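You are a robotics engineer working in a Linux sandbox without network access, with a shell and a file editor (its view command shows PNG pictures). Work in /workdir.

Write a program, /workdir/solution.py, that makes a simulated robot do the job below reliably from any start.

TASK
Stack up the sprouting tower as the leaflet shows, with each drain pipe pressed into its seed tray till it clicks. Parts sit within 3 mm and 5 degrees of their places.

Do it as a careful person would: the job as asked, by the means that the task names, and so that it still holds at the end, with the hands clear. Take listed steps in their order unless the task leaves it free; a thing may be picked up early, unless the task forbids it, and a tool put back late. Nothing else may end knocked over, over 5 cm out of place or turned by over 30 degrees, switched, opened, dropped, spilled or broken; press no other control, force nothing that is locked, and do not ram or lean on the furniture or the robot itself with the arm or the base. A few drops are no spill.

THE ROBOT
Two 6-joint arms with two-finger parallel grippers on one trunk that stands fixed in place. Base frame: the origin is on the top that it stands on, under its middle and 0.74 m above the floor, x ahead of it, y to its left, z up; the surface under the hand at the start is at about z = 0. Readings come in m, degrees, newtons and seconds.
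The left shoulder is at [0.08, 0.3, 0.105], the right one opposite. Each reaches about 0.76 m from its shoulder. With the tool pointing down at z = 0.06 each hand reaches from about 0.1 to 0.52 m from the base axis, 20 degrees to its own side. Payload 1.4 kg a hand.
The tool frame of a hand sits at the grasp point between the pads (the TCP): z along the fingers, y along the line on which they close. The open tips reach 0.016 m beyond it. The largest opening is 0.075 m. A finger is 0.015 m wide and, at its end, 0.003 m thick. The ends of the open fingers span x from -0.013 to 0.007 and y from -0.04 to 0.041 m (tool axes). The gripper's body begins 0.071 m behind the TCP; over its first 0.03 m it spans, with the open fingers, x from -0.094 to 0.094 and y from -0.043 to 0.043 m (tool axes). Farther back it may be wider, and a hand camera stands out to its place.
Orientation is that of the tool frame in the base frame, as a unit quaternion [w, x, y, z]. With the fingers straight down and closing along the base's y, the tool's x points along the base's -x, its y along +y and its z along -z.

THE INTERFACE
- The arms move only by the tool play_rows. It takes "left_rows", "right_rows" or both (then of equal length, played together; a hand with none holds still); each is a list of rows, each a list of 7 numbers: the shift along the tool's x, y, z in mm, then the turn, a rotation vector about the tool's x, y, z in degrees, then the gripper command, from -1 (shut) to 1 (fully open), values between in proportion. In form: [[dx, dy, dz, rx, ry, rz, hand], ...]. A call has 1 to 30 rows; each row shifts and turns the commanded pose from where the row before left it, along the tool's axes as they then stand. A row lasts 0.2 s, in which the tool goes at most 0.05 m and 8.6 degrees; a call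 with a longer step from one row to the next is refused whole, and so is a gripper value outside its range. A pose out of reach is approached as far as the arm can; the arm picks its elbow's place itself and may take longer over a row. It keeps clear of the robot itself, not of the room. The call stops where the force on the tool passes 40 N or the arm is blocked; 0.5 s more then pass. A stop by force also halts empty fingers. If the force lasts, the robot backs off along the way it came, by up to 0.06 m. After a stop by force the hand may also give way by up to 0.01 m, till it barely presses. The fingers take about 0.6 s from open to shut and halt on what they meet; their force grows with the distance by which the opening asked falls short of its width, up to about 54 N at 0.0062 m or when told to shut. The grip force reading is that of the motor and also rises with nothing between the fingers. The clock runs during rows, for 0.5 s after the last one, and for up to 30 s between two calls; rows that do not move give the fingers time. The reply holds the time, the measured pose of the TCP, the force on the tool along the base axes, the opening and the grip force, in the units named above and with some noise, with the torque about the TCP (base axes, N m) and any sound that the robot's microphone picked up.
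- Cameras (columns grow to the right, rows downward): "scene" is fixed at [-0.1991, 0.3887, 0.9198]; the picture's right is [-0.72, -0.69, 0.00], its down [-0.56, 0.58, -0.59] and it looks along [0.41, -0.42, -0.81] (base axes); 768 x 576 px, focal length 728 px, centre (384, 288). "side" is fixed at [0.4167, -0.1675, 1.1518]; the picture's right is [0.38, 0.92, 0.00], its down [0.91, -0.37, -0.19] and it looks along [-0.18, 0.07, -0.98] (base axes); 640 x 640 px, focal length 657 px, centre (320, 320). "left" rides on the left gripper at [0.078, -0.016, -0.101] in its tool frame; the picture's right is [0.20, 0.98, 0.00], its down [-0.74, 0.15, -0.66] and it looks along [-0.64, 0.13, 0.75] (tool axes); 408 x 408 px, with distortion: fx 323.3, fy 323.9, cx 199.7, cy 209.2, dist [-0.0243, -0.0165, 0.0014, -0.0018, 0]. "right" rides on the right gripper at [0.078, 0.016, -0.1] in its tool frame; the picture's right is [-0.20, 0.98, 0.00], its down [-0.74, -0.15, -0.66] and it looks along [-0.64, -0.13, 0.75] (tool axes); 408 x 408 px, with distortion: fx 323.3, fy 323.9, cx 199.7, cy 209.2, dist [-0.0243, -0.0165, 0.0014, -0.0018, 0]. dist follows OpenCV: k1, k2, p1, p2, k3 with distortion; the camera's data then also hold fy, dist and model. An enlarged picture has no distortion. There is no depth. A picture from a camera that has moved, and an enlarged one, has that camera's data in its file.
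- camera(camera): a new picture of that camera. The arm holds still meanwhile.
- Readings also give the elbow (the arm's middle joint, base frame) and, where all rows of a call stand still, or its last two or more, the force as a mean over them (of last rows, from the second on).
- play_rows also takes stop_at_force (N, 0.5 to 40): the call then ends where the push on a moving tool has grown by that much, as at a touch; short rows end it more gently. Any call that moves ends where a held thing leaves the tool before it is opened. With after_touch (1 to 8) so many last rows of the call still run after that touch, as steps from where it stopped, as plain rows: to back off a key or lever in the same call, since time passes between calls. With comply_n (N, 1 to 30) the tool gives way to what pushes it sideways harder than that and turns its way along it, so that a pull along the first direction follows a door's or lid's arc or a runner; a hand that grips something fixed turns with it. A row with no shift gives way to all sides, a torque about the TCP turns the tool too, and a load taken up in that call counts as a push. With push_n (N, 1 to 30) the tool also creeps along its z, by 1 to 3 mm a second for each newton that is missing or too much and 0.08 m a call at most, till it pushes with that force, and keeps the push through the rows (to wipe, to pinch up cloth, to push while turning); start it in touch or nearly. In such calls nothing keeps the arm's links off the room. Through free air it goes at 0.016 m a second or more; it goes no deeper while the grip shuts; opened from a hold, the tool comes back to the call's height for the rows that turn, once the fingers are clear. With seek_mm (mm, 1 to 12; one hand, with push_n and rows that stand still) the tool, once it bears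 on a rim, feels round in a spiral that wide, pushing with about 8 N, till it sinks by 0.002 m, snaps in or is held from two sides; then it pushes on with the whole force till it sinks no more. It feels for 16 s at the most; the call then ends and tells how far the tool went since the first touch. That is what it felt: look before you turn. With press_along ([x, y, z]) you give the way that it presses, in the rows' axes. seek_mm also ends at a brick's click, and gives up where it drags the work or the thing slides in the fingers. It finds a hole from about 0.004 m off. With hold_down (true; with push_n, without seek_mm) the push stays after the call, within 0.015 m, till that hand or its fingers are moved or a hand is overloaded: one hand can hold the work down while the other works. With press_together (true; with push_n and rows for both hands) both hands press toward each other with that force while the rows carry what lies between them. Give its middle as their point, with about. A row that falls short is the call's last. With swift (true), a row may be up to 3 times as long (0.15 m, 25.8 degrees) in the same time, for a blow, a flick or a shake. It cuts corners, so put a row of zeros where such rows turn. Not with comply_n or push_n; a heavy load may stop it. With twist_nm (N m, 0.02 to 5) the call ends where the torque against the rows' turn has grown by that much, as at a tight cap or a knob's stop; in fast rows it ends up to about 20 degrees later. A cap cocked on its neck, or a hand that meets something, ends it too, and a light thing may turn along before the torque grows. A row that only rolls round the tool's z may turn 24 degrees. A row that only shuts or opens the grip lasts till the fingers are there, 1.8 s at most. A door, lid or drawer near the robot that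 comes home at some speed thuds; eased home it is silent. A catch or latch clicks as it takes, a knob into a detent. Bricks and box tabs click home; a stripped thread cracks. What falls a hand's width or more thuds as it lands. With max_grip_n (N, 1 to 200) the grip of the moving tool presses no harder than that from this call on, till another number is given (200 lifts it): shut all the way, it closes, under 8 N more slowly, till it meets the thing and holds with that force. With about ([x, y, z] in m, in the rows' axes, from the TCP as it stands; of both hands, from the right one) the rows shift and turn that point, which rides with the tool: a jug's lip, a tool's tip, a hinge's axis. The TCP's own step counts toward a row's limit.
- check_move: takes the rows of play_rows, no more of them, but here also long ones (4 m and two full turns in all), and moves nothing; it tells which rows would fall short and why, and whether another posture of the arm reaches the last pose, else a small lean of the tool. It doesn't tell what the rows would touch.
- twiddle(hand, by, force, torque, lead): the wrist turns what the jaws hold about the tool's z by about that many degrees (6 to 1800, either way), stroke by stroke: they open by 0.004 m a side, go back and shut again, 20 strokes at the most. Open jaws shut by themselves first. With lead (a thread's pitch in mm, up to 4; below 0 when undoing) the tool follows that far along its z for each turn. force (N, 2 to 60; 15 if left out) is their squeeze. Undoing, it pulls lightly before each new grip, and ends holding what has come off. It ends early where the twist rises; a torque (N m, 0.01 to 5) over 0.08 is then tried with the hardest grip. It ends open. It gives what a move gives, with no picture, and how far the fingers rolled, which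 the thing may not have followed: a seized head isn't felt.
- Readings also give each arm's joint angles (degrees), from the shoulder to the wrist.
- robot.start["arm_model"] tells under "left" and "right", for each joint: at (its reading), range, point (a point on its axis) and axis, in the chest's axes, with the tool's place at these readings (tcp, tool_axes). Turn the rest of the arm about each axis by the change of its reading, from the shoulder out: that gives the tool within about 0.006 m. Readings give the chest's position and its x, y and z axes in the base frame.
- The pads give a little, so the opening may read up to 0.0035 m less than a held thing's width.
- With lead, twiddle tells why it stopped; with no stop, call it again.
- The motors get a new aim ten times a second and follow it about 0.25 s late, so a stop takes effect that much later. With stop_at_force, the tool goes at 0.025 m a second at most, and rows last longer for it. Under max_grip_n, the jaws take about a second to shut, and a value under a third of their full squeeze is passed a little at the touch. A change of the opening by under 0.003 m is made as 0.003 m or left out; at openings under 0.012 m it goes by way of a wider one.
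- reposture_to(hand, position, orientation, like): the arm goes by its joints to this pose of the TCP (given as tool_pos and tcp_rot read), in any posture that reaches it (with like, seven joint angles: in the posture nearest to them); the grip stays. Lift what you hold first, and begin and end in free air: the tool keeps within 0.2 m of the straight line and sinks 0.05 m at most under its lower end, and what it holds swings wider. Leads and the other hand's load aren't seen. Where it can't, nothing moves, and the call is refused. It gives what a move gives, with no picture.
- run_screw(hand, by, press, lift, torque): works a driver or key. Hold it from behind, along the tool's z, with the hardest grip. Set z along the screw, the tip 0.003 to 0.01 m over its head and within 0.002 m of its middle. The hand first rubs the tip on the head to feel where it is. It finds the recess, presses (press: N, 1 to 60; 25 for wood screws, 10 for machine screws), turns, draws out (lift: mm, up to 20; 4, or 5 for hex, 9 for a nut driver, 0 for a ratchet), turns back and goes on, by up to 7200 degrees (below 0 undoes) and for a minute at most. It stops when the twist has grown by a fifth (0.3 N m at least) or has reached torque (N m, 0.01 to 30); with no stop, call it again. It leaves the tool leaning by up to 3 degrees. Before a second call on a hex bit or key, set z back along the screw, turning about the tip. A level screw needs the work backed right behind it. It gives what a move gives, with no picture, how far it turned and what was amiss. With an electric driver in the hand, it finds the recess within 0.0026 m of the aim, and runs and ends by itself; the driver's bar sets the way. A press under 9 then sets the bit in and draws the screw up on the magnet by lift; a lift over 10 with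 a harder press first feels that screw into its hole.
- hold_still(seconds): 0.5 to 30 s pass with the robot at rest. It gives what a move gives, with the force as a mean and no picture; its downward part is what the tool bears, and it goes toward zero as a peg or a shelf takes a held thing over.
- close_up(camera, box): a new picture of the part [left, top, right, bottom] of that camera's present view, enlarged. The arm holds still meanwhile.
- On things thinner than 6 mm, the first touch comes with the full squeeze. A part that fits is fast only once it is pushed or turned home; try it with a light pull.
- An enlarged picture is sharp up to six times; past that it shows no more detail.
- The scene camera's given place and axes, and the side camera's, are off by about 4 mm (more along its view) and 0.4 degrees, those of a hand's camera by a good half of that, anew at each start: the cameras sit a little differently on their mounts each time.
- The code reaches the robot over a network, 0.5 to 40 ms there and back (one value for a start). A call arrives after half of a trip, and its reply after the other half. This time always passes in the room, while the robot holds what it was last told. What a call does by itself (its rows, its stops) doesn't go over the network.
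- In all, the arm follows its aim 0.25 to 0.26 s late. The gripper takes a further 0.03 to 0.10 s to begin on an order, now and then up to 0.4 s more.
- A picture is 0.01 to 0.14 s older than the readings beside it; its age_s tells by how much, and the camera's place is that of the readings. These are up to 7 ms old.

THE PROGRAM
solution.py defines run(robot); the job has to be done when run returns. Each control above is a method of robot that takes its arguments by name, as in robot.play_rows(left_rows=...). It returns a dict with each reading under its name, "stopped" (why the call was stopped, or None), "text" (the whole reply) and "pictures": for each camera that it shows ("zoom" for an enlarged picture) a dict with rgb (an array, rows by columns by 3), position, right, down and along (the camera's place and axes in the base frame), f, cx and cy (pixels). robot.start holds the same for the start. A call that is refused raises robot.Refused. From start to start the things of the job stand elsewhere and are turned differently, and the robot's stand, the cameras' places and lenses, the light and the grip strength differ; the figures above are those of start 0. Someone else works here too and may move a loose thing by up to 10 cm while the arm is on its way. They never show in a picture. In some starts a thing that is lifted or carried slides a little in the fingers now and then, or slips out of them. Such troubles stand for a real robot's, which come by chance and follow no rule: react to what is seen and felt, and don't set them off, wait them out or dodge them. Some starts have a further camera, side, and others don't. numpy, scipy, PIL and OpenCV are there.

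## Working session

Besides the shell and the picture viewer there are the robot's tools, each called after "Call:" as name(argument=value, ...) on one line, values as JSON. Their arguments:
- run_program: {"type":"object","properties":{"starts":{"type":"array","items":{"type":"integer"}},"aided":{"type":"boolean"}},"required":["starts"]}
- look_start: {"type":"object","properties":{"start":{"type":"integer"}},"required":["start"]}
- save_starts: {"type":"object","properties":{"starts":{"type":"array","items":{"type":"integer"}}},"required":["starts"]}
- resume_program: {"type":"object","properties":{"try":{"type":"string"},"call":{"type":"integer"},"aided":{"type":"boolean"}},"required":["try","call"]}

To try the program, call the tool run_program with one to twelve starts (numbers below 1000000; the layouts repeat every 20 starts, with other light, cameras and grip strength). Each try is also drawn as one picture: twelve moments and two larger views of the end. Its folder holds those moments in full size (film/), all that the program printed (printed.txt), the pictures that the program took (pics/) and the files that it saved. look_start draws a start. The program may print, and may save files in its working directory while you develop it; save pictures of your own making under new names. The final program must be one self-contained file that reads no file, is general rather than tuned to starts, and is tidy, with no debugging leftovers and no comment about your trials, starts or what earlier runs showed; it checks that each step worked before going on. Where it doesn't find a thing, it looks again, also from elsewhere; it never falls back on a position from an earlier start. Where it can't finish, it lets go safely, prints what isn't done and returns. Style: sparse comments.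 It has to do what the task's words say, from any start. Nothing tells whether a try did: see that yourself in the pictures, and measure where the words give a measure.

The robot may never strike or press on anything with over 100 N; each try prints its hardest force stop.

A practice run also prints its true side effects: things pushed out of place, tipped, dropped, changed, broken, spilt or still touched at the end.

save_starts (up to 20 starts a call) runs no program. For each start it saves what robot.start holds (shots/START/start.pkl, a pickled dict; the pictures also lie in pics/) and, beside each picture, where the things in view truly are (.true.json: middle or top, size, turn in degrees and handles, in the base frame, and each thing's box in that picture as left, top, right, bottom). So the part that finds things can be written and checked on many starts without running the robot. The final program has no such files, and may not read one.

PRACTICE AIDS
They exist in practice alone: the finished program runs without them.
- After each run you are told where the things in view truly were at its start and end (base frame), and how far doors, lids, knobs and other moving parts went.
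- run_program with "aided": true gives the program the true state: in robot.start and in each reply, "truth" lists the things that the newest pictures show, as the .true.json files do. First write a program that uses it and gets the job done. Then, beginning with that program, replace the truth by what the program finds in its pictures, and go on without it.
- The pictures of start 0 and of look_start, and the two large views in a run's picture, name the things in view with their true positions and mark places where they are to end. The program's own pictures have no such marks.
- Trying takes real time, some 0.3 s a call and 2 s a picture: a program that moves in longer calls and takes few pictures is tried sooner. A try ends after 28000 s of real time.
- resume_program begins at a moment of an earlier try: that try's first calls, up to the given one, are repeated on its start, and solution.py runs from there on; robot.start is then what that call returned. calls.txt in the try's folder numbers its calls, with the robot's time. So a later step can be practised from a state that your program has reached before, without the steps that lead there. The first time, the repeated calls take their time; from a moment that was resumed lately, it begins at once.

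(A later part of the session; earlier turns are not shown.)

```bash
cd /workdir && sed -n 1,330p src/h_job.py
```

```text
# ---------------------------------------------------------------- the job

STEPS = [TRAY, PIPE, MESH, BELL] * 3 + [LID]
FOOT, FLOOR, BOSS, PLUG = 0.008, 0.012, 0.0165, 0.007
STIFFNESS = np.array([80.0, 80.0, 80.0, 10.0, 10.0, 10.0])


def seat_of(shape, base):
    """The height of a part's seat over the origin of the basin or tray that takes it, how far above the seat it
    first meets an edge, and how far above the seat the fingers let it go."""
    if shape in (TRAY, LID):
        return base.shape.high - FOOT, FOOT, 0.0
    return {PIPE: (BOSS - PLUG, PLUG, 0.0), MESH: (FLOOR, TRAY.high - FLOOR, 0.0), BELL: (FLOOR, 0.021, 0.0065)}[shape]


def carrying(a, b):
    """The least motion that takes the body a to where b is."""
    R = turn_onto(a.axis, b.axis)
    return pose(R, b.origin - R @ a.origin)


def offset_in(base, body):
    """A body's distance from another's axis, its height along it, and the angle between their axes."""
    p = apply(inv(base.T), body.origin)
    return math.hypot(p[0], p[1]), p[2], angle(base.axis, body.axis)


def squared(held, hold):
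    """A part's pose in the tool's frame, once the flat of the fingers has set it straight."""
    middle = [held.middle[0], hold.body.middle[1], held.middle[2]]
    return body_at(held.shape, middle, held.axis * [1, 0, 1], held.shape.middle[2])


def rest_posture(side, outward, radius=0.22, height=0.2, lean=20):
    yaw = outward if side == "left" else -outward
    return inverse(side, pose(tool_axes(yaw, lean), arm_base(side) + heading(yaw) * radius + UP * height))[0]


class Job:
    def __init__(self, robot):
        self.room = Room()
        self.left, self.right = Arm(robot, "left"), Arm(robot, "right")
        self.arms = [self.left, self.right]
        self.cameras = [Camera(robot, name) for name in ("scene", "side") if name in robot.start["pictures"]]
        self.rest = {arm: rest_posture(arm.side, 80) for arm in self.arms}
        self.failed, self.rng = [], np.random.default_rng(0)

    def other(self, arm):
        return self.left if arm is self.right else self.right

    @staticmethod
    def solids(arm, margin=0.0):
        return arm_solids(arm.side, arm.q, arm.opening, margin) + ([arm.held.moved(arm.T)] if arm.held else [])

    def surroundings(self, arm, leave_out=()):
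        """The things that an arm must keep clear of, and the faces that they stand on."""
        room, shift = self.room, translation(arm.offset)
        things = [s.moved(shift) for s in room.fixtures + room.loose + room.tower if s not in leave_out]
        return things, [s.moved(shift) for s in room.supports]

    def obstacles(self, arm):
        """All that is in an arm's way. Loose things may have been moved, so it keeps above their height everywhere."""
        things, supports = self.surroundings(arm)
        return Obstacles(things + supports + self.solids(self.other(arm), 0.005) + [CLUTTER])

    def travel(self, arm, goal):
        corners = find_path(arm.side, arm.q, goal, arm.opening, arm.held, self.obstacles(arm))
        if corners is None:
            raise Setback(f"no free path for the {arm.side} arm")
        arm.sweep(corners)

    def hover(self, arm, T, way, least, most):
        """Travel to a pose from which the tool can go straight in to T."""
        obstacles, options = self.obstacles(arm), []
        for lift in np.linspace(least, most, 5):
            above = within_reach(arm.side, shifted(T, way * lift))
            if above is not None:
                q = inverse(arm.side, above)[0]
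                room = obstacles.clearance(arm_points(arm.side, q, arm.opening, arm.held), TRAVEL_ROOM)
                options.append((0.1 * lift - room, lift, q))
        if not options:
            raise Setback("the way in is out of reach")
        self.travel(arm, min(options, key=lambda o: o[0])[2])

    def withdraw(self, arm, shift):
        arm.exit = None
        path = [within_reach(arm.side, T, 1.0) for T in line(arm.T, shifted(arm.T, shift), 0.008)]
        path = [inverse(arm.side, T)[0] for T in path if T is not None]
        if path:
            arm.follow(path)

    def park(self, arm):
        if np.abs(arm.q - self.rest[arm]).max() > 5:
            self.travel(arm, self.rest[arm])

    # ---- looking

    def calibrate(self, arm):
        """Find where the hand's camera truly sits, from where it sees the fingertips."""
        rays = {}
        for outward in (12, 55, 75, 0, -68, -80, 35, 100):
            self.travel(arm, rest_posture(arm.side, outward, 0.19, 0.17, 5))
            for s in {1, -1} - set(rays):
                tip = np.array([0.007, s * (arm.opening / 2 + 0.0016), 0.0155])
                view = arm.look(apply(arm.T, [tip]))
                uv = fingertip(view)
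                if uv is not None:
                    ray = unit(view.ray(uv)) @ arm.T[:3, :3]
                    rays[s] = (np.eye(3) - np.outer(ray, ray), tip)
            if len(rays) == 2:
                eye = np.linalg.solve(sum(P for P, _ in rays.values()), sum(P @ tip for P, tip in rays.values()))
                if max(np.linalg.norm(P @ (eye - tip)) for P, tip in rays.values()) < 0.0004:
                    arm.mount, arm.blind = pose(arm.mount[:3, :3], eye), 0.0004
                    return
                rays = {}

    def arms_in(self, camera):
        shift = translation(camera.offset - (self.left.offset + self.right.offset) / 2)
        return [s.moved(shift) for arm in self.arms for s in self.solids(arm)]

    def glance(self):
        """Bring the map up to date with the fixed cameras."""
        wanted = [BASIN] if any(arm.held for arm in self.arms) else COUNT
        for camera in self.cameras:
            view = self.room.view(camera, self.arms_in(camera))
            if camera is not self.cameras[0]:
                self.room.register(camera, view)
            self.room.forget_moved(camera, view)
            self.room.search(camera, view, wanted)

    def survey(self, wanted, enough, rounds=3):
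        """Look for the wanted kinds of part from one place after another, till there is enough."""
        self.glance()
        if enough():
            return
        for arm in self.arms:
            self.park(arm)
        self.glance()
        looks = [(self.left, -35), (self.right, -40), (self.right, 15), (self.left, -65), (self.left, -8), (self.right, 50),
                 (self.right, -12), (self.right, -70)]
        for radius, lean in ((0.17, 3), (0.33, 10), (0.1, -10))[:rounds]:
            for arm, outward in looks:
                if not enough() and not arm.held:
                    self.park(self.other(arm))
                    arm.set_opening(OPEN)
                    self.travel(arm, rest_posture(arm.side, outward, radius, 0.17 if lean > 0 else 0.13, lean))
                    view = self.room.view(arm, self.solids(self.other(arm)))
                    self.room.register(arm, view)
                    self.room.search(arm, view, wanted, 0.022)

    def prepare(self):
        scene = self.cameras[0]
        self.room.find_furniture(scene.look(None, self.arms_in(scene)), scene.offset)
        area = np.array([(x, y, 0.02) for x in np.linspace(0.18, 0.52, 8) for y in np.linspace(-0.55, 0.33, 20)])
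        for arm in self.arms:
            arm.sync()
            self.calibrate(arm)
            options = [rest_posture(arm.side, a, r, 0.19, lean) for a in (70, 90) for r, lean in ((0.22, 20), (0.38, 25))]
            hidden = [np.min([s.first_hit(scene.T[:3, 3], area) for s in arm_solids(arm.side, q, OPEN)], 0) < 1 for q in options]
            self.rest[arm] = options[int(np.argmin(np.sum(hidden, 1) + np.array([0, 6, 1, 7])))]
            self.park(arm)
        for camera in self.cameras:
            self.room.find_furniture(camera.look(None, self.arms_in(camera)), camera.offset)
        self.survey(COUNT, lambda: all(shape.small for shape in self.room.missing()), 1)

    # ---- choosing

    def base(self):
        return [b for b in self.room.tower if b.shape in (BASIN, TRAY)][-1]

    def tower_at(self, base):
        """The top of the tower but for its topmost basin or tray, given where that one is seen."""
        tower, motion = self.room.tower, carrying(self.base(), base)
        k = tower.index(self.base())
        return [b.moved(motion) for b in tower[k + 1:] + [b for b in tower[:k] if b.shape in (BASIN, TRAY)][-1:]]

    def placing(self, arm, held, opening):
        """The cost and the tool pose of putting a held part on its seat."""
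        base = self.base().moved(translation(arm.offset))
        height, entry, release = seat_of(held.shape, base)
        things, supports = self.surroundings(arm, [b for b in self.room.tower if b.shape not in (BASIN, TRAY)])
        seat = body_at(held.shape, base.at(height + release), base.axis)
        lifts = (entry - release + 0.008, entry + 0.025)
        cost, T = best_pose(arm.side, held, seat, base.axis, lifts, opening, Obstacles(things), Obstacles(supports))
        if T is not None and held.shape is PIPE:
            lever = jacobian(arm.side, inverse(arm.side, T)[0], seat.origin)[2, 3:5] * 180 / math.pi
            cost += (np.linalg.norm(lever) / 0.025) ** 2
        return cost, T

    def picking(self, arm, part, hold):
        body = part.moved(translation(arm.offset))
        things, supports = self.surroundings(arm, [part])
        lifts = (min(0.02, 1.3 * part.extent), 0.035, 0.05)
        return best_pose(arm.side, hold.body, body, way_out(body), lifts, hold.opening, Obstacles(things), Obstacles(supports))

    def choose(self, shape):
        """The part, arm and hold that do this step most easily."""
        options, onward = [], {}
        for arm in self.arms:
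            for hold in HOLDS[shape]:
                if hold.final:
                    onward[arm, hold] = self.placing(arm, hold.body, hold.opening)[0]
        astray = [b for b in self.room.parts(shape) if offset_in(self.base(), b)[0] < BASIN.radius]
        for part in astray or self.room.parts(shape):
            for arm in self.arms:
                passed_on = 3 + min(cost + h.cost for (a, h), cost in onward.items() if a is not arm)
                for hold in HOLDS[shape]:
                    cost = hold.cost + min(onward.get((arm, hold), passed_on), passed_on + 12)
                    cost += sum(2 + 2 * (a is arm and h is hold) for p, a, h in self.failed if Room.overlap(p, part))
                    if cost < min([o[0] for o in options], default=np.inf):
                        options.append((cost + self.picking(arm, part, hold)[0], part, arm, hold))
        cost, *choice = min(options, key=lambda o: o[0], default=(np.inf,))
        if cost == np.inf:
            raise Setback(f"no way to get at a {shape.name}")
        return choice

    # ---- taking

    def sight(self, arm, expected, others, hiders=()):
        """A first look at a part that should be near where it is expected."""
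        shape = expected.shape
        if not shape.small:
            seen = refind(expected, arm.look(hull(expected, 0.025), hiders), others)
            return seen if seen.score > 0.45 and seen.support > 15 else None
        view = arm.look(hull(expected, 0.03), hiders)
        others = [b for b in others if not b.shape.small]
        spots = colour_spots(view, shape, open_mask(view, view.hiders + others, expected.middle[2]), [], expected.middle[2])
        spots.sort(key=lambda p: np.linalg.norm(p - expected.middle))
        for spot, reach in [(p, 0.014) for p in spots[:1]] + [(expected.middle, 1)] + [(p, 0.03) for p in spots[:2]]:
            if np.linalg.norm(spot - expected.middle) < reach:
                close = arm.look(hull(body_at(shape, spot, UP, shape.middle[2]), 0.011), hiders)
                alike = fit(expected.moved(translation(spot - expected.middle)), [close], 0.005, 6, others)
                seen = max((track(b, [close], 0.001, 2, others) for b in (alike, identify(close, shape, spot, others, 0.006))),
                           key=lambda b: b.score)
                if seen.score > 0.58 and seen.seen > 80:
                    return seen

    def close_in(self, arm, seen, T, hold, way, others, hiders=()):
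        """Go in to the tool pose T at a part, correcting by sight on the way, and shut the fingers."""
        small = seen.shape.small
        size = {PIPE: 0.0007, BELL: 0.001}.get(seen.shape, 0.0015)
        outside, tip = 0.02 if small else 0.024, np.array([0, 0, 0.012])
        for lift in (outside + 0.012, outside, 0, 0, 0):
            goal = shifted(T, way * lift)
            goal = within_reach(arm.side, goal, 1.0) if lift > outside else goal
            if goal is None:
                continue
            arm.exit = way * (0.07 - lift)
            tolerance = leeway(size, way * size * (2.5 if lift else 0.8), T[:3, 1] * (0.0007 if lift else 0.002))
            if np.linalg.norm(goal[:3, 3] - arm.T[:3, 3]) > 0.004:
                arm.glide(goal, 0.008 if lift else 0.005)
            if lift <= outside:
                arm.settle(goal, tip, tolerance, 1.8)
            now = track(seen, [arm.look(hull(seen, 0.006), hiders)], 0.003 if lift else 0.0015, 3 if lift else 2, others)
            if now.score < 0.4 or np.linalg.norm(now.middle - seen.middle) > (0.012 if lift else 0.005):
                raise Setback(f"the {seen.shape.name} is not where it was")
            T, seen = carrying(seen, now) @ T, now
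            miss = np.linalg.norm(gauge(tolerance) @ arm.error(T, tip)[:3])
            if not lift and miss < 1.6:
                break
        else:
            if miss > 3:
                raise Setback(f"the fingers did not get round the {seen.shape.name}")
        before = arm.T
        arm.set_opening(0)
        if not max(hold.width - 0.0042, 0.001) < arm.opening < hold.width + (0.003 if small else 0.004):
            arm.set_opening(hold.opening)
            raise Setback(f"the fingers missed the {seen.shape.name}")
        arm.hold, arm.held = hold, squared(seen.moved(inv(before)), hold)

    def check_load(self, arm, view=None, others=()):
        """See how the held part lies in the fingers now; it can only have slid or swung between them."""
        body, R = arm.held.moved(arm.T), arm.T[:3, :3]
        view = view or arm.look(hull(body, 0.012))

        def within(start, shift, tilt):
            return track(start, [view], R * [shift, 0.0006, shift], R * [1.0, tilt, 1.0], others)

        seen = within(body, 0.001, 2)
        if seen.score < 0.6:
            wider = max((within(within(body, s, t), 0.001, 2) for s, t in ((0.003, 7), (0.006, 16))), key=lambda b: b.score)
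            seen = wider if wider.score > seen.score + 0.05 else seen
        if seen.score < 0.4:
            raise Setback(f"the {body.shape.name} can't be seen in the fingers")
        arm.held = seen.moved(inv(arm.T))
        return seen

    def fetch(self, shape):
        self.survey([shape], lambda: self.room.parts(shape))
        part, arm, hold = self.choose(shape)
        self.failed.append((part, arm, hold))
        self.park(self.other(arm))
        arm.set_opening(max(hold.opening, 0.04))
        self.hover(arm, self.picking(arm, part, hold)[1], way_out(part), 0.045, 0.09)
        self.room.register(arm, self.room.view(arm, []), part.middle)
        self.room.loose.remove(part)
        others = [b.moved(translation(arm.offset)) for b in self.room.loose + self.room.tower]
        seen = self.sight(arm, part.moved(translation(arm.offset)), others)
        if seen is None:
            raise Setback(f"the {shape.name} has gone from its place")
        arm.offset[2] = np.clip(seen.middle[2] - part.middle[2], -0.012, 0.012)
        found = seen.moved(translation(-arm.offset))
        self.room.loose = [part if b.shape is shape and Room.overlap(b, found, 0.005) else b for b in self.room.loose] + [found]
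        T = self.picking(arm, found, hold)[1]
        if T is None:
            raise Setback(f"the {shape.name} lies otherwise than thought")
        if np.linalg.norm(rotvec(T[:3, :3] @ arm.T[:3, :3].T)) > 25:
            self.hover(arm, T, way_out(found), 0.045, 0.09)
            seen = self.sight(arm, seen, others) or seen
            T = carrying(found.moved(translation(arm.offset)), seen) @ T
        arm.set_opening(hold.opening)
        others = [b.moved(translation(arm.offset)) for b in self.room.loose + self.room.tower if b is not found]
        self.close_in(arm, seen, T, hold, way_out(seen), others)
        self.room.loose.remove(found)
        self.withdraw(arm, way_out(seen) * 0.07)
        self.check_load(arm)
        return arm

    def meeting(self, giver, taker):
        """Poses in mid air at which the taker can get the part from the giver."""
        shape, rng, options = giver.held.shape, self.rng, []
        holds = [(h.cost + self.placing(taker, h.body, h.opening)[0], h) for h in HOLDS[shape] if h.final]
        holds = [h for h in sorted(holds, key=lambda h: h[0])[:6] if h[0] < np.inf]
        around = [Obstacles(self.surroundings(arm)[0] + [CLUTTER]) for arm in (giver, taker)]
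        toward, nothing = bearing(arm_base(taker.side) - arm_base(giver.side)), Obstacles([])
        for n in range(400):
            if len(options) > 12 or options and n > 120:
                break
```

```bash
cd /workdir && sed -n 330,620p src/h_job.py; cat dev/hook.py; cat ev.sh show.py dev/world.py dev/sub.py
```

```text
                break
            point = rng.uniform([0.2, -0.06, 0.11], [0.4, 0.14, 0.22])
            rise = math.radians(rng.uniform(0, 80))
            axis = heading(toward + rng.uniform(-70, 70)) * math.cos(rise) + UP * math.sin(rise)
            body = body_at(shape, point, axis)
            giving, G = best_pose(giver.side, giver.held, body, UP, (0.005,), OPEN / 2, around[0], nothing, 20)
            if G is None:
                continue
            q = inverse(giver.side, G)[0]
            if around[0].clearance(arm_points(giver.side, q, OPEN / 2), 0.02) < 0.02:
                continue
            partner = Obstacles(arm_solids(giver.side, q, giver.opening))
            for cost, hold in holds:
                taking, T = best_pose(taker.side, hold.body, body, axis, (0.05, 0.02), hold.opening, partner, nothing, 15)
                if T is not None and around[1].clearance(arm_points(taker.side, inverse(taker.side, T)[0], hold.opening), 0.02) >= 0.02:
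                    upward = (T @ taker.mount)[2, 2]
                    options.append((cost + giving + taking + 2 * max(upward + 0.3, 0), q, hold, inv(G) @ T))
        if not options:
            raise Setback(f"no way to pass the {shape.name} from hand to hand")
        return min(options, key=lambda o: o[0])[1:]

    def hand_over(self, giver):
        taker = self.other(giver)
        q, hold, relative = self.meeting(giver, taker)
        planned = giver.held
        self.travel(giver, q)
        body = self.check_load(giver)
        T = carrying(planned.moved(giver.T), body) @ giver.T @ relative
        taker.set_opening(0.04)
        self.hover(taker, T, body.axis, 0.045, 0.06)
        spot = nearest_patch(taker.look(hull(body, 0.022)), body)
        tries = [body] + ([body.moved(translation(spot - body.middle))] if spot is not None else [])
        view = taker.look(hull(tries[-1], 0.01))
        seen = max((track(fit(b, [view], 0.005, 6), [view], 0.001, 2) for b in tries), key=lambda b: b.score)
        hiders = hand_solids(carrying(body, seen) @ giver.T, giver.opening, 0.001)
        view.hiders += hiders
        seen = track(seen, [view], 0.002, 3)
        if seen.score < 0.5:
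            raise Setback(f"the {body.shape.name} can't be seen in the other hand")
        taker.set_opening(hold.opening)
        self.close_in(taker, seen, carrying(body, seen) @ T, hold, seen.axis, [], hiders)
        giver.hold = giver.held = None
        giver.set_opening(body.shape.radius * 2 + 0.018)
        self.withdraw(taker, seen.axis * 0.06)
        self.check_load(taker)
        return taker

    # ---- putting

    def posts(self, spotter, busy):
        """Postures, the best first, from which the free arm's camera has a clear view of the top of the tower."""
        base, options = self.base().moved(translation(spotter.offset)), []
        target = base.at(base.shape.high + 0.01)
        rims = np.array([target + heading(a) * 0.06 + UP * z for a in range(0, 360, 20) for z in (-0.012, 0.045)])
        obstacles = Obstacles(self.obstacles(spotter).solids + busy)
        lens, sight = spotter.mount[:3, 3] - WRIST_IN_TOOL, spotter.mount[:3, :3] @ unit([0, -0.24, 1.0])
        for azimuth, radius, z, roll in self.rng.uniform([-140, 0.12, 0.08, -80], [140, 0.7, 0.3, 80], (6000, 4)):
            eye = wrist = arm_base(spotter.side) + heading(azimuth) * radius ** 2 + UP * (target[2] + z)
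            if not 0.2 < np.linalg.norm(target - wrist) < 0.44:
                continue
            for _ in range(3):
                rise = 90 - angle(eye - target, UP)
                R = rot(target - eye, roll) @ tool_axes(bearing(target - eye), 65 - rise)
                R = turn_onto(R @ sight, target - eye) @ R
                eye = wrist + R @ lens
            S, distance = pose(R, wrist - R @ WRIST_IN_TOOL), np.linalg.norm(target - eye)
            q, margin = inverse(spotter.side, S)
            if margin > 4 and abs(q[4]) < 75 and 12 < rise < 52 and distance > 0.19:
                balls = arm_points(spotter.side, q, OPEN)
                room = min(own_clearance(spotter.side, q, balls) + 0.01, obstacles.clearance(balls, 0.04))
                if room > 0.024:
                    view = View(spotter.camera.lens, S @ spotter.mount)
                    hidden = np.min([s.first_hit(view.eye, rims) for s in busy + hand_solids(S, OPEN)], 0) < 1
                    hidden |= ~view.inside(view.project(rims), 8)
                    options.append((4 * hidden.mean() + 3 * distance + ((rise - 30) / 22) ** 2 + (q[4] / 150) ** 2 - 20 * room, q))
                    if len(options) > 50:
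                        break
        return [q for _, q in sorted(options, key=lambda o: o[0])]

    def watch(self, spotter, arm, base, first):
        """See the tower and the part over it from the side: gives the base as each of the two arms has it."""
        body = self.check_load(arm)
        if first:
            seen = body.moved(translation(spotter.offset - arm.offset))
            view = spotter.look(np.vstack([hull(base, 0.02), hull(seen, 0.02)]), arm_solids(arm.side, arm.q, arm.opening, 0.005))
            base = refind(base, view, self.tower_at)
            spotter.offset = base.origin - self.base().origin
            seen = refind(seen, view)
        else:
            seen = body.moved(self.between_arms)
        hiders = [s.moved(carrying(body, seen)) for s in arm_solids(arm.side, arm.q, arm.opening, 0.002)]
        view = spotter.look(np.vstack([hull(base, 0.004), hull(seen, 0.008)]), hiders)
        seen = track(fit(seen, [view], 0.003, 2, [base]), [view], 0.001, 1, [base])
        shift, tilt = (0.001, 0.5) if first else (leeway(0.0002, view.T[:3, :2] * 0.001), 0.15)
        base = track(base, [view], shift, tilt, lambda b: [seen] + self.tower_at(b))
        if base.score < 0.45 or seen.score < 0.45:
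            raise Setback("the tower is not where it was")
        self.between_arms = carrying(body, seen)
        return base, base.moved(inv(self.between_arms))

    def sight_seat(self, arm, base, first):
        """See the held part and the tray that takes it; gives that tray and the body to centre on."""
        shape, body = arm.held.shape, arm.held.moved(arm.T)
        views = [arm.look()]
        if shape.small:
            views.append(arm.look(np.vstack([hull(body, 0.006), hull(body_at(HUB, base.at(FLOOR), base.axis), 0.004)])))
        body = self.check_load(arm, views[-1], [] if first else [base] + self.tower_at(base))

        def others(b):
            return [body] + self.tower_at(b)

        base = refind(base, views[0], others) if first else track(base, views[:1], 0.002, 1.5, others)
        base = track(base, views, 0.0012, 1, others)
        if base.score < 0.45 or base.support < 10:
            raise Setback("the tower is not where it was")
        if shape is BELL:
            hub = body_at(HUB, base.at(FLOOR), base.axis)
            hub = track(hub, views[1:], leeway(0.0004, base.T[:3, :2] * 0.0012), 0.3, [base, body] + self.tower_at(base)[:1])
            if hub.score > 0.45:
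                return base, body_at(TRAY, hub.at(HUB.high), base.axis, FLOOR + HUB.high)
        return base, base

    def place(self, arm):
        shape, hold, spotter = arm.held.shape, arm.hold, self.other(arm)
        self.park(spotter)
        T = self.placing(arm, arm.held, hold.opening)[1]
        base = self.base().moved(translation(arm.offset))
        height, entry, release = seat_of(shape, base)
        clear = base.shape.high - height - release
        self.hover(arm, T, base.axis, clear + 0.025, clear + 0.05)
        watched, stacked = self.base().moved(translation(spotter.offset)), shape in (TRAY, LID)

        def look(first=False):
            nonlocal base, watched, target
            if stacked:
                watched, base = self.watch(spotter, arm, watched, first)
                target = base
            else:
                base, target = self.sight_seat(arm, base, first)
            aside, above, lean = offset_in(target, arm.held.moved(arm.T))
            print(f"   look {aside * 1e3:.1f} {(above - height) * 1e3:.1f} {lean:.1f}")
            return aside, above - height, lean

        def over_seat(start, gap):
            return carrying(arm.held.moved(start), body_at(shape, target.at(height + gap), target.axis)) @ start

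        if stacked:
            self.post(spotter, arm, T)
        target = base
        look(True)
        arm.offset = base.origin - self.base().origin
        size = {PIPE: 0.0006, BELL: 0.0006, MESH: 0.0008}.get(shape, 0.001)
        arm.exit = base.axis * (clear + 0.03 - entry * (not stacked))
        for n, gap in enumerate((0.012, 0.004, 0.004, 0.004, 0.004, 0.004)):
            T = over_seat(T, entry + gap)
            if n < 2:
                arm.glide(T if n else within_reach(arm.side, T, 1.0), 0.008)
            if n:
                arm.settle(T, arm.held.origin, leeway(size, target.axis * 0.0017), 1.3)
            aside, above, lean = look()
            if n and aside < 1.5 * size and lean < 2.2:
                break
        arm.exit = base.axis * (clear + 0.035 + 0.015 * stacked)
        arm.clicked = False
        for _ in range(3):
            arm.glide(over_seat(arm.T, release - 0.001), 0.003, 2)
            aside, above, lean = look()
            if above - release < 0.0035 and aside < 0.005:
                break
        else:
            raise Setback(f"the {shape.name} did not go down to its seat")
        if shape is PIPE and not self.press(arm, -base.axis) and look()[1] > 0.0007:
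            raise Setback("the pipe did not click home")
        arm.hold = arm.held = None
        arm.set_opening(hold.opening)
        self.withdraw(arm, arm.exit)
        if stacked:
            self.inspect(spotter, shape, watched, self.solids(arm, 0.008))
        else:
            self.inspect(arm, shape, base, [])

    def inspect(self, eye, shape, base, hiders):
        """Enter the part that was let go into the tower if it sits as it should, else among the loose ones."""
        height = seat_of(shape, base)[0]

        def seated(b):
            return body_at(shape, b.at(height), b.axis)

        views = [eye.look(np.vstack([hull(base, 0.006), hull(seated(base), 0.006)]), hiders)]
        for shift, tilt in [(leeway(0.0002, views[0].T[:3, :2] * 0.001), 0.15)] if hiders else [(0.004, 2), (0.001, 1)]:
            base = track(base, views, shift, tilt, lambda b: [seated(b)] + self.tower_at(b))
        if shape.small:
            views.append(eye.look(hull(seated(base), 0.01)))
        others = [base] + self.tower_at(base)
        seen = track(seated(base), views, 0.001, 2, others)
        if seen.score < 0.55:
            seen = likeliest([seen, track(track(seen, views, 0.004, 6, others), views, 0.001, 2, others)])
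        aside, above, lean = offset_in(base, seen)
        print(f"   inspect {shape.name} {seen.score:.2f} {aside * 1e3:.1f} {(above - height) * 1e3:.1f} {lean:.1f}")
        if seen.score > 0.45 and aside < 0.004 and abs(above - height) < 0.0025 and lean < (4 if shape.small else 2.8):
            self.room.tower.append(seated(self.base()))
            return
        if seen.score > 0.45:
            self.room.loose.append(seen.moved(carrying(base, self.base())))
        raise Setback(f"the {shape.name} does not sit right")

    def press(self, arm, way):
        """Push straight along the way, harder and harder, by aiming each soft joint past where it stands."""
        start, point = arm.q, apply(arm.T, arm.held.origin)
        for force in range(4, 37, 4):
            if not arm.clicked:
                torque = jacobian(arm.side, arm.q, point)[:3].T @ way * force * 180 / math.pi
                lead = np.degrees(torque / STIFFNESS) + np.where(np.abs(torque) > 0.1 * force, np.sign(torque), 0) * STICTION
                arm.play([forward(arm.side, start + lead)[0]] * 3)
                print("   press", force, np.round((apply(arm.T, arm.held.origin) - point) * 1e3, 1), arm.clicked)
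        arm.play(line(arm.aim, arm.relax(), 0.02))
        return arm.clicked

    def set_down(self, arm):
        """Put the held part on a free spot between the arms, in whichever way it can rest."""
        shape, held, opening = arm.held.shape, arm.held, arm.hold.opening
        things, supports = map(Obstacles, self.surroundings(arm))
        rng, options = self.rng, []
        for _ in range(3000):
            point = rng.uniform([0.14, -0.55, 0.02], [0.46, 0.33, 0.02])
            axis = rng.choice([a for a in resting_axes(shape) if abs(a[2]) < 0.9 or a[2] * arm.hold.body.axis[2] < 0])
            body = self.room.grounded(body_at(shape, point - UP * (0.015 - shape.middle[2]), axis, shape.middle[2]), point + UP)
            body = body.moved(translation(arm.offset))
            foot = np.array([[*(body.middle + heading(a) * (shape.extent + 0.012))[:2], arm.offset[2] + 0.02, 0] for a in range(0, 360, 30)])
            heights = [supports.clearance(foot[k:k + 1], 1) for k in range(len(foot))]
            if np.ptp(heights) < 0.001 and things.clearance(np.vstack([foot, foot.mean(0)]), 0.02) >= 0.02:
                cost, T = best_pose(arm.side, held, body, UP, (0.03, 0.05), opening, things, supports, 20)
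                if T is not None:
                    options.append((cost + 60 * np.linalg.norm(point - [0.26, -0.03, 0.02]), T, body))
                if len(options) > 15:
                    break
        if not options:
            raise Setback(f"no place to put the {shape.name} down")
        _, T, body = min(options, key=lambda o: o[0])
        self.park(self.other(arm))
        self.hover(arm, T, UP, 0.045, 0.09)
        arm.exit = UP * 0.07
        arm.glide(shifted(T, UP * 0.012), 0.008)
        arm.glide(shifted(T, -UP * 0.004), 0.003, 2)
        arm.hold = arm.held = None
        arm.set_opening(opening)
        self.room.loose.append(body.moved(translation(-arm.offset)))
        self.withdraw(arm, arm.exit)

    def back_off(self):
        for arm in self.arms:
            if arm.held is not None and arm.opening < max(0.001, arm.hold.width - 0.0075):
                arm.hold = arm.held = None
            if arm.exit is not None:
                self.withdraw(arm, arm.exit)

    def add(self, shape):
        self.failed = []
        for attempt in range(6):
            try:
                self.back_off()
                arm = next((arm for arm in self.arms if arm.held), None)
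                if not self.room.tower or arm and attempt:
                    self.survey([BASIN], lambda: self.room.tower)
                if not self.room.tower:
                    raise Setback("the basin is nowhere to be seen")
                arm = arm or self.fetch(shape)
                if not arm.hold.final:
                    arm = self.hand_over(arm)
                if self.placing(arm, arm.held, arm.hold.opening)[1] is None:
                    self.set_down(arm)
                else:
                    self.place(arm)
                    return True
            except Setback as setback:
                print(f"{setback}; trying again")
        return False


def run(robot):
    job = Job(robot)
    job.prepare()
    for shape in STEPS:
        if not job.add(shape):
            print(f"Not done: the {shape.name}")
            break
    job.back_off()
    for arm in job.arms:
        job.park(arm)


# ======== development hooks
import pickle, time, os, io, sys, traceback
np.set_printoptions(precision=3,suppress=True,linewidth=170)
LOG=[]; EVENTS=open('events.txt','w') if __name__!='__main__' else sys.stdout
_print=print
def ev(*a):
    _print(f"[{REC.n} {REC.t:.0f}s]",*a,file=EVENTS,flush=True)
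def print(*a):
    ev(*a)
    if not str(a[0]).startswith(' '): _print(f"[{REC.n}]",*a)
class Rec:
    def __init__(s,robot): s._r=robot; s.start=robot.start; s.Refused=robot.Refused; s.n=0; s.t=0
    def __getattr__(s,name):
        f=getattr(s._r,name)
        def call(**k):
            s.n+=1
            r=f(**k); s.t=r.get('time_s',s.t)
            if name!='close_up':
                LOG.append(dict(n=s.n,call=name,args=k,r={a:b for a,b in r.items() if a!='pictures'}))
                for l in r['text'].split('\n'):
                    if 'sound' in l.lower() or 'hear' in l.lower(): ev('SOUND',l)
                if r.get('stopped'): ev('STOP',r['stopped'])
            return r
        return call
def overlay(view,b,others,plain):
    im=np.ascontiguousarray(view.rgb[:,:,::-1]).astype(np.uint8)
    e=Edges(b,[view],others,3,300,plain)
    if e.n:
        like=(e.strength*np.exp(-0.5*(e.at/0.8)**2)).max(1)
        for u,l in zip(e.uv,like): cv2.circle(im,(int(u[0]*16-8),int(u[1]*16-8)),14,(255,0,255) if l<0.3 else (255,255,0),-1,cv2.LINE_AA,4)
    cv2.putText(im,f"{view.n} {b.shape.name} {b.score:.2f} n{b.seen}",(4,14),0,0.5,(0,255,255),1)
    return im
_fit=fit; _vinit=View.__init__; PENDING={}
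def vinit(s,*a,**k): _vinit(s,*a,**k); s.n=REC.n
View.__init__=vinit
def flush():
    for (n,name),(v,b,o,p) in PENDING.items(): cv2.imwrite(f'fit/{n:04d}_{name}.jpg',overlay(v,b,o,p))
    PENDING.clear()
VIEWS={};FITS=[]
def fit(guess,views,shift,tilt,others=(),plain=False,count=260):
    b=_fit(guess,views,shift,tilt,others,plain,count)
    if PENDING and all(k[0]<views[0].n for k in PENDING): flush()
    if callable(others): others=others(b)
    f=sys._getframe(1);chain=[]
    while f and len(chain)<9: chain.append(f.f_code.co_name);f=f.f_back
    caller=[c for c in chain if c not in ('track','<genexpr>','<listcomp>','within','refind','likeliest')][0]
    if caller not in ('forget_moved','register'):
        many=caller=='identify' or 'refind' in chain or '<genexpr>' in chain
        for v in views:
            key=(v.n,b.shape.name)
            if key not in PENDING or not many or b.support>PENDING[key][1].support: PENDING[key]=(v,b,list(others),plain)
        if caller!='identify' and ('refind' not in chain or shift is not None and np.ndim(shift)==0 and shift==0.006 and not plain):
            for v in views: VIEWS[v.n]=(v.T,v.hiders)
            FITS.append(dict(n=[v.n for v in views],caller=caller,guess=guess,shift=shift,tilt=tilt,others=list(others),plain=plain,out=b))
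            ev(f"     fit {caller} {b.shape.name} {b.score:.2f} n{b.seen} d{b.doubt*1e3:.2f} moved {np.round((b.middle-guess.middle)*1e3,1)} {angle(b.axis,guess.axis):.1f}")
    return b
def brief(x):
    if isinstance(x,Body): return f"{x.shape.name}@{np.round(x.middle,3)}/{angle(x.axis,UP):.0f},{bearing(x.axis):.0f}"
    if isinstance(x,Shape): return x.name
    if isinstance(x,Arm): return x.side
    if isinstance(x,Camera): return x.name
    if isinstance(x,Hold): return f"hold{HOLDS[x.body.shape].index(x)}"
    if isinstance(x,(list,tuple)): return '('+' '.join(brief(v) for v in x[:16])+')'
    if isinstance(x,np.ndarray): return str(np.round(x[:3,3],3) if x.shape==(4,4) else np.round(x,3))
    return str(x)[:20]
def traced(cls,name,args=2):
    f=getattr(cls,name)
    def g(s,*a,**k):
        t=time.process_time(); ev('>',name,*[brief(x) for x in a[:args]]); r=f(s,*a,**k)
        if r is not None or time.process_time()-t>3: ev('<',name,brief(r),f'cpu {time.process_time()-t:.1f}')
        return r
    setattr(cls,name,g)
for _n in ('calibrate','survey','choose','sight','close_in','meeting','hand_over','place','back_off','travel','post','set_down'):
    if hasattr(Job,_n): traced(Job,_n)
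SHAPES={s.name:s for s in (BASIN,TRAY,PIPE,MESH,BELL,LID,SOCKET,HUB)}
class P(pickle.Pickler):
    def persistent_id(s,o):
        if isinstance(o,Rec): return ('robot',)
        if isinstance(o,Shape): return ('shape',o.name)
        if isinstance(o,Hold): return ('hold',o.body.shape.name,HOLDS[o.body.shape].index(o))
        if isinstance(o,type) and o.__name__ in ('Job','Room','Arm','Camera','Body','Convex'): return ('class',o.__name__)
class U(pickle.Unpickler):
    def persistent_load(s,p):
        return REC if p[0]=='robot' else SHAPES[p[1]] if p[0]=='shape' else globals()[p[1]] if p[0]=='class' else HOLDS[SHAPES[p[1]]][p[2]]
def checkpoint(name):
    f=getattr(Job,name)
    def g(job,*a):
        if name=='add': ev('MAP',brief(job.room.loose),'TOWER',brief(job.room.tower[:1]),len(job.room.tower),'offsets',job.left.offset,job.right.offset)
        for c in job.cameras+[x.camera for x in job.arms]: c.lens['rgb']=np.zeros(c.lens['rgb'].shape[:2]+(0,),np.uint8)
        P(open(f'state/{REC.n}.pkl','wb')).dump(job); ev('CHECKPOINT',name,REC.n); return f(job,*a)
    setattr(Job,name,g)
for _n in ('add','hand_over','place'): checkpoint(_n)
_run=run; _Job=Job
def run(robot):
    global REC,Job
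    REC=Rec(robot); os.makedirs('fit',exist_ok=True); os.makedirs('state',exist_ok=True)
    if robot.start.get('time_s',0)>0:
        src,n=open('/workdir/resume.txt').read().split(); REC.n=int(n)
        job=U(open(f'/workdir/runs/{src}/state/{n}.pkl','rb')).load(); job.prepare=lambda:None; del STEPS[:len(job.room.tower)-1]
        class Job(_Job):
            def __new__(c,robot): return job
        _Job.prepare=lambda s:None; del job.prepare
    try: _run(REC)
    finally:
        flush(); P(open('fits.pkl','wb')).dump((VIEWS,FITS)); pickle.dump(LOG,open('log.pkl','wb')); _print('cpu',round(time.process_time()))
#!/bin/sh
# ev.sh RUN FROM TO [f]   events between two call numbers; f = with fits
awk -v a=$2 -v b=$3 '{n=substr($1,2)+0; if(n>=a&&n<=b)print}' /workdir/runs/$1/events.txt | if [ "$4" = f ]; then grep -v '> travel\|CHECKP\|back_off'; else grep -v '> travel\|  fit \|CHECKP\|back_off\|MAP'; fi | cut -c1-${W:-200}
import sys,glob,cv2,numpy as np,os
# show.py COLS SIZE run:n[,n..] ...   fit overlays (or the plain picture) of those calls
cols,size=int(sys.argv[1]),int(sys.argv[2]);ims=[]
for a in sys.argv[3:]:
    run,ns=a.split(':');d=glob.glob(f'/workdir/runs/{run}')[0]
    calls=[int(l.split()[0]) for l in open(d+'/calls.txt') if 'close_up' in l]
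    files=sorted(glob.glob(d+'/pics/*_zoom.png'),key=lambda f:int(os.path.basename(f).split('_')[0]))
    F=dict(zip(calls[len(calls)-len(files):],files))
    for n in ns.split(','):
        k=int(''.join(c for c in n if c.isdigit()));w=''.join(c for c in n if c.isalpha())
        fs=[] if w=='raw' else sorted(glob.glob(f'{d}/fit/{k:04d}_{w}*.jpg'))
        im=cv2.imread(fs[0] if fs else F[k])
        if not fs: cv2.putText(im,str(k),(4,14),0,0.5,(0,255,255),1)
        ims.append(cv2.resize(im,(size,size),interpolation=cv2.INTER_AREA if im.shape[0]>size else cv2.INTER_CUBIC))
while len(ims)%cols: ims.append(ims[0]*0)
cv2.imwrite('/tmp/m.png',np.vstack([np.hstack(ims[i:i+cols]) for i in range(0,len(ims),cols)]))
__name__='x'
exec(open('/workdir/dev/t12.py').read())
import pickle,time
class Fake:
    Refused=RuntimeError
    def __init__(s,k): s.start=pickle.load(open(f'/workdir/shots/{k}/start.pkl','rb'))
def world(k,bearings=None):
    job=Job(Fake(k));room=job.room;T=truth(k)
    for c in job.cameras: room.find_furniture(View(c.lens,c.T,job.arms_in(c)),c.offset)
    for t in T:
        if 'board' in t['name']: room.plates[t['name'][-10:]]=(pose(rot(UP,t['yaw']+90),[*t['centre'][:2],0]),1)
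    c=job.cameras[0];room.find_furniture(View(c.lens,c.T,job.arms_in(c)),c.offset)
    rng=np.random.default_rng(k)
    for t in T:
        s=NAMES.get(t['name'])
        if s:
            ax=rot(UP,rng.uniform(0,360))@rot([0,1,0],t['tilt'])@UP
            if not s.small:
                ax=UP
                if t['tilt']>2:
                    B=min([p[0] for n,p in room.plates.items() if 'board' in n],key=lambda B:np.linalg.norm(B[:2,3]-t['centre'][:2]))
                    d=np.array(t['centre'])-B[:3,3];d[2]=0;d=np.where(np.abs(d)>0.09,d,0)
                    if d.any(): ax=rot(np.cross(UP,d),t['tilt'])@UP
            room.enter(body_at(s,t['centre'],ax,s.middle[2]))
    for a in job.arms: a.q=job.rest[a];a.T=forward(a.side,a.q)[0]
    return job
def grow(job,n):
    job.room.tower=job.room.tower[:1]
    for i in range(n): job.room.tower.append(body_at(TRAY,job.base().at(seat_of(TRAY,job.base())[0])))
_t=truth;exec(open('/workdir/dev/run.py').read().split('\n',1)[1]);truth=_t
def mapped(k):
    src={0:'011_start20',1:'011_start21',6:'011_start26',7:'011_start27'}.get(k)
    if src: f=sorted(glob.glob(f'/workdir/runs/{src}/state/*.pkl'),key=lambda f:int(os.path.basename(f)[:-4]))[0]
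    else: f=glob.glob(f'/workdir/runs/01[23]_start{k}/state/0.pkl')[0]
    job=U(open(f,'rb')).load()
    for a in job.arms: a.q=job.rest[a];a.T=forward(a.side,a.q)[0];a.offset=np.zeros(3)
    return job
def sub(f,a,b,n=1):
    f='/workdir/src/'+[x for x in __import__('os').listdir('/workdir/src') if x.startswith(f+'_')][0] if len(f)==1 else f
    s=open(f).read(); assert s.count(a)>=1,(f,a)
    if n==1: assert s.count(a)==1,(f,a,s.count(a))
    open(f,'w').write(s.replace(a,b))
```

View /workdir/start0/pics/000_side.png

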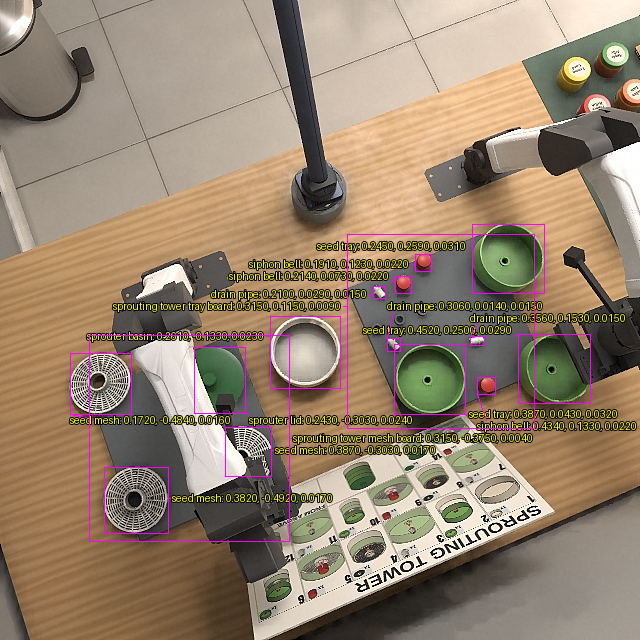

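```bash
cd /workdir; cat dev/t32.py dev/run.py dev/t34.py dev/t39.py; ls runs; cat runs/011_start21/printed.txt | head -40
```

```text
__name__='x'
exec(open('/workdir/dev/t31.py').read())
truth=pickle.load(open('/tmp/refind_truth.pkl','rb'))
rng=np.random.default_rng(int(sys.argv[1]));bad=0;tot=0;E=[]
for k,c in enumerate(cases):
    if k in (32,33,34,35,59,60,61,62,89) or not c['isbase'] and c['caller']=='watch': continue
    v=c['view'];b=Body(c['guess'].shape,truth[k])
    if c['caller']=='watch': v.hiders=v.hiders[:9]
    for rep in range(2):
        a=rng.uniform(3,7) 
        Rm=rot(v.T[:3,:2]@rng.normal(size=2),a)
        M=pose(Rm,v.eye-Rm@v.eye+rng.normal(size=3)*0.003)
        g=b.moved(M);bulk=bulk_of(c)
        bodies=[Body(bulk or g.shape,g.T)];others=c['others'] if not c['isbase'] else []
        if c['isbase'] and bulk: bodies.append(c['job'].room.tower[0].moved(carrying(c['job'].base(),g)))
        if c['caller']=='watch':
            h=Body(cases[k+1]['guess'].shape,truth[k+1]);hg=h.moved(translation(rng.normal(size=3)*0.006)@M);bodies.append(hg)
        if c['caller']=='sight_seat': others=c['others'][:1]
        S=slide(v,bodies,others);g=g.moved(S);E.append(np.linalg.norm(g.middle-b.middle)*1e3)
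        oth=others_of(c)
        if c['caller']=='watch':
            hr=refind(hg.moved(S),v,[bodies[0].moved(S)]);e=np.linalg.norm(hr.middle-h.middle)
            if e>0.003: bad+=1;print(k,'held',f"err{e*1e3:.1f} {angle(hr.axis,h.axis):.1f} s{hr.score:.2f}")
            oth=lambda x:[hr]+c['job'].tower_at(x)
        r=refind(g,v,oth,bulk);e=np.linalg.norm(r.middle-b.middle);tot+=1
        if e>0.003: bad+=1;print(k,c['caller'],b.shape.name,f"a{a:.1f} off{E[-1]:.0f} err{e*1e3:.1f} {angle(r.axis,b.axis):.1f} s{r.score:.2f} {r.support:.0f} px/mm {v.f/v.depth(b.middle)/1e3:.1f}")
print(bad,tot,np.percentile(E,[50,90,100]))
exec(open('/workdir/dev/load.py').read())
import json,re,sys
from PIL import Image
SHAPES={s.name:s for s in (BASIN,TRAY,PIPE,MESH,BELL,LID,SOCKET,HUB)}
class FakeRobot:
    Refused=RuntimeError
class U(pickle.Unpickler):
    def persistent_load(s,p):
        return FakeRobot() if p[0]=='robot' else SHAPES[p[1]] if p[0]=='shape' else globals()[p[1]] if p[0]=='class' else HOLDS[SHAPES[p[1]]][p[2]]
class Run:
    def __init__(s,name):
        s.dir=glob.glob(f'/workdir/runs/{name}')[0]
        calls=[int(l.split()[0]) for l in open(s.dir+'/calls.txt') if 'close_up' in l]
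        files=sorted(glob.glob(s.dir+'/pics/*_zoom.png'),key=lambda f:int(os.path.basename(f).split('_')[0]))
        s.file=dict(zip(calls[len(calls)-len(files):],files))
        s.log=pickle.load(open(s.dir+'/log.pkl','rb'))
        if os.path.exists(s.dir+'/fits.pkl'): s.views,s.fits=U(open(s.dir+'/fits.pkl','rb')).load()
    def state(s,n): return U(open(f'{s.dir}/state/{n}.pkl','rb')).load()
    def pic(s,n):
        p=json.load(open(s.file[n][:-3]+'json'));p['rgb']=np.array(Image.open(s.file[n]).convert('RGB'));return p
    def reply(s,n): return [e for e in s.log if e['n']<=n][-1]['r']
    def view(s,n):
        T,hiders=s.views[n];return View(s.pic(n),T,hiders)
    def hand_view(s,n,arm,blind=None):
        p=s.pic(n);arm.read(s.reply(n));arm.T=camera_pose(p)@inv(arm.given_mount)
        return View(p,arm.T@arm.mount,hand_solids(arm.T,arm.opening,arm.blind if blind is None else blind))
def wire(view,solids,im,scale=2,col=(0,255,255)):
    for c in solids:
        uv=view.project(c.points[view.depth(c.points)>0.02])*scale
        if len(uv)>2: cv2.polylines(im,[cv2.convexHull(np.clip(uv,-9000,9000).astype(np.int32))],True,col,1,cv2.LINE_AA)
    return im
def bright(view,g=0.6):
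    return cv2.resize((255*(view.rgb[:,:,::-1]/255)**g).astype(np.uint8),None,fx=2,fy=2,interpolation=cv2.INTER_CUBIC)
def joints(R,side,a,b):
    for e in R.log:
        if a<=e['n']<=b and (side+'_rows' in e['args'] or e['args'].get('hand')==side):
            r=e['r']; rows=np.array(e['args'].get(side+'_rows',[[0]*7]))
            print(e['n'],len(rows),np.round(rows[:,:6].sum(0),1),np.round(np.array(r[side+'_tool_pos'])*1e3,1),np.round(np.array(r[side+'_joint angles'])[[0,1,3,4,5,6]],1),r[side+'_ft_force'],r[side+'_grip_width'])
exec(open('/workdir/dev/run.py').read())
def aims(R,side):
    out={};aim=None
    for e in R.log:
        r=e['r'];w,x,y,z=r[side+'_tcp_rot'];T=pose(Rotation.from_quat([x,y,z,w]).as_matrix(),r[side+'_tool_pos'])
        a,s=r[side+'_joint angles'],1 if side=='right' else -1
        q=np.array([s*a[0],a[1],a[3],a[4],s*(90-a[5]),-s*a[6]])
        if e['call']=='reposture_to' and e['args']['hand']==side:
            w,x,y,z=e['args']['orientation'];aim=pose(Rotation.from_quat([x,y,z,w]).as_matrix(),e['args']['position'])
        elif side+'_rows' in e['args']:
            for row in e['args'][side+'_rows']: aim=aim@pose(from_rotvec(np.array(row[3:6],float)),np.array(row[:3])*1e-3)
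        else: continue
        out[e['n']]=(inverse(side,aim)[0],q,T,len(e['args'].get(side+'_rows',[])),r[side+'_ft_force'])
    return out
def table(name,side,a,b):
    R=Run(name);A=aims(R,side);last=None
    for n,(qa,q,T,rows,F) in A.items():
        if a<=n<=b and last is not None:
            f=lambda v:' '.join(f'{x:5.2f}' for x in v)
            print(n,f'{rows:2d}','dq',f(q-last[1]),'| lead',f(qa-q),'| dp',' '.join(f'{x:5.1f}' for x in (T[:3,3]-last[2][:3,3])*1e3),F)
        last=(qa,q,T)
if __name__=='__main__': table(sys.argv[1],sys.argv[2],int(sys.argv[3]),int(sys.argv[4]))
exec(open('/workdir/dev/world.py').read())
def feasible(job,part,holds):
    r=''
    for h in holds:
        for arm in job.arms:
            if job.picking(arm,part,h)[1] is not None: r+=f'{HOLDS[part.shape].index(h)}{arm.side[0]} '
        if r.count(' ')>3: break
    return r or '-- '
ims=[]
for k in range(int(sys.argv[1]),20,2):
    job=mapped(k);T=truth(k)
    for part in job.room.parts(PIPE)+job.room.parts(BELL):
        lying=abs(part.axis[2])<0.8
        t=min((t for t in T if NAMES.get(t['name']) is part.shape),key=lambda t:np.linalg.norm(t['centre']-part.middle))
        line_=[]
        for n in (0,1,3):
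            grow(job,n)
            hs=[h for h in HOLDS[part.shape] if (60<angle(h.body.axis,UP)<135)==lying or not lying]
            line_.append(feasible(job,part,hs))
        if min(l.count(' ') for l in line_)<4 or abs(angle(part.axis,UP)-t['tilt'])>8: print(k,part.shape.name,np.round(part.middle,3),round(angle(part.axis,UP)),t['tilt'],round(bearing(part.axis)),'tower %.3f'%np.linalg.norm((part.middle-job.base().origin)[:2]),'|'.join(line_),flush=True)
002_start0
003_start0
004_start0
004_start7
005_start0
006_start0
007_start21
007_start24
007_start25
007_start26
007_start27
007_start30
007_start31
007_start34
007_start35
007_start37
008_start20
008_start26
009_start20
009_start26
010_start20
010_start21
010_start26
010_start27
011_start20
011_start21
011_start22
011_start23
011_start26
011_start27
012_start10
012_start11
012_start12
012_start13
012_start2
012_start3
012_start4
012_start5
012_start8
012_start9
013_start14
013_start15
013_start16
013_start17
013_start18
013_start19
[64] no place from which to watch the tower; trying again
[67] no place from which to watch the tower; trying again
[142] the pipe did not go down to its seat; trying again
[493] the right arm stopped: stopped in row 8 (right hand): the force on the tool passed its limit at 40 N (the readings are from after the stop); the commanded pose is now the measured one; trying again
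[505] the tower is not where it was; trying again
[671] the bell has gone from its place; trying again
[728] no free path for the right arm; trying again
[813] the tower is not where it was; trying again
cpu 86
```

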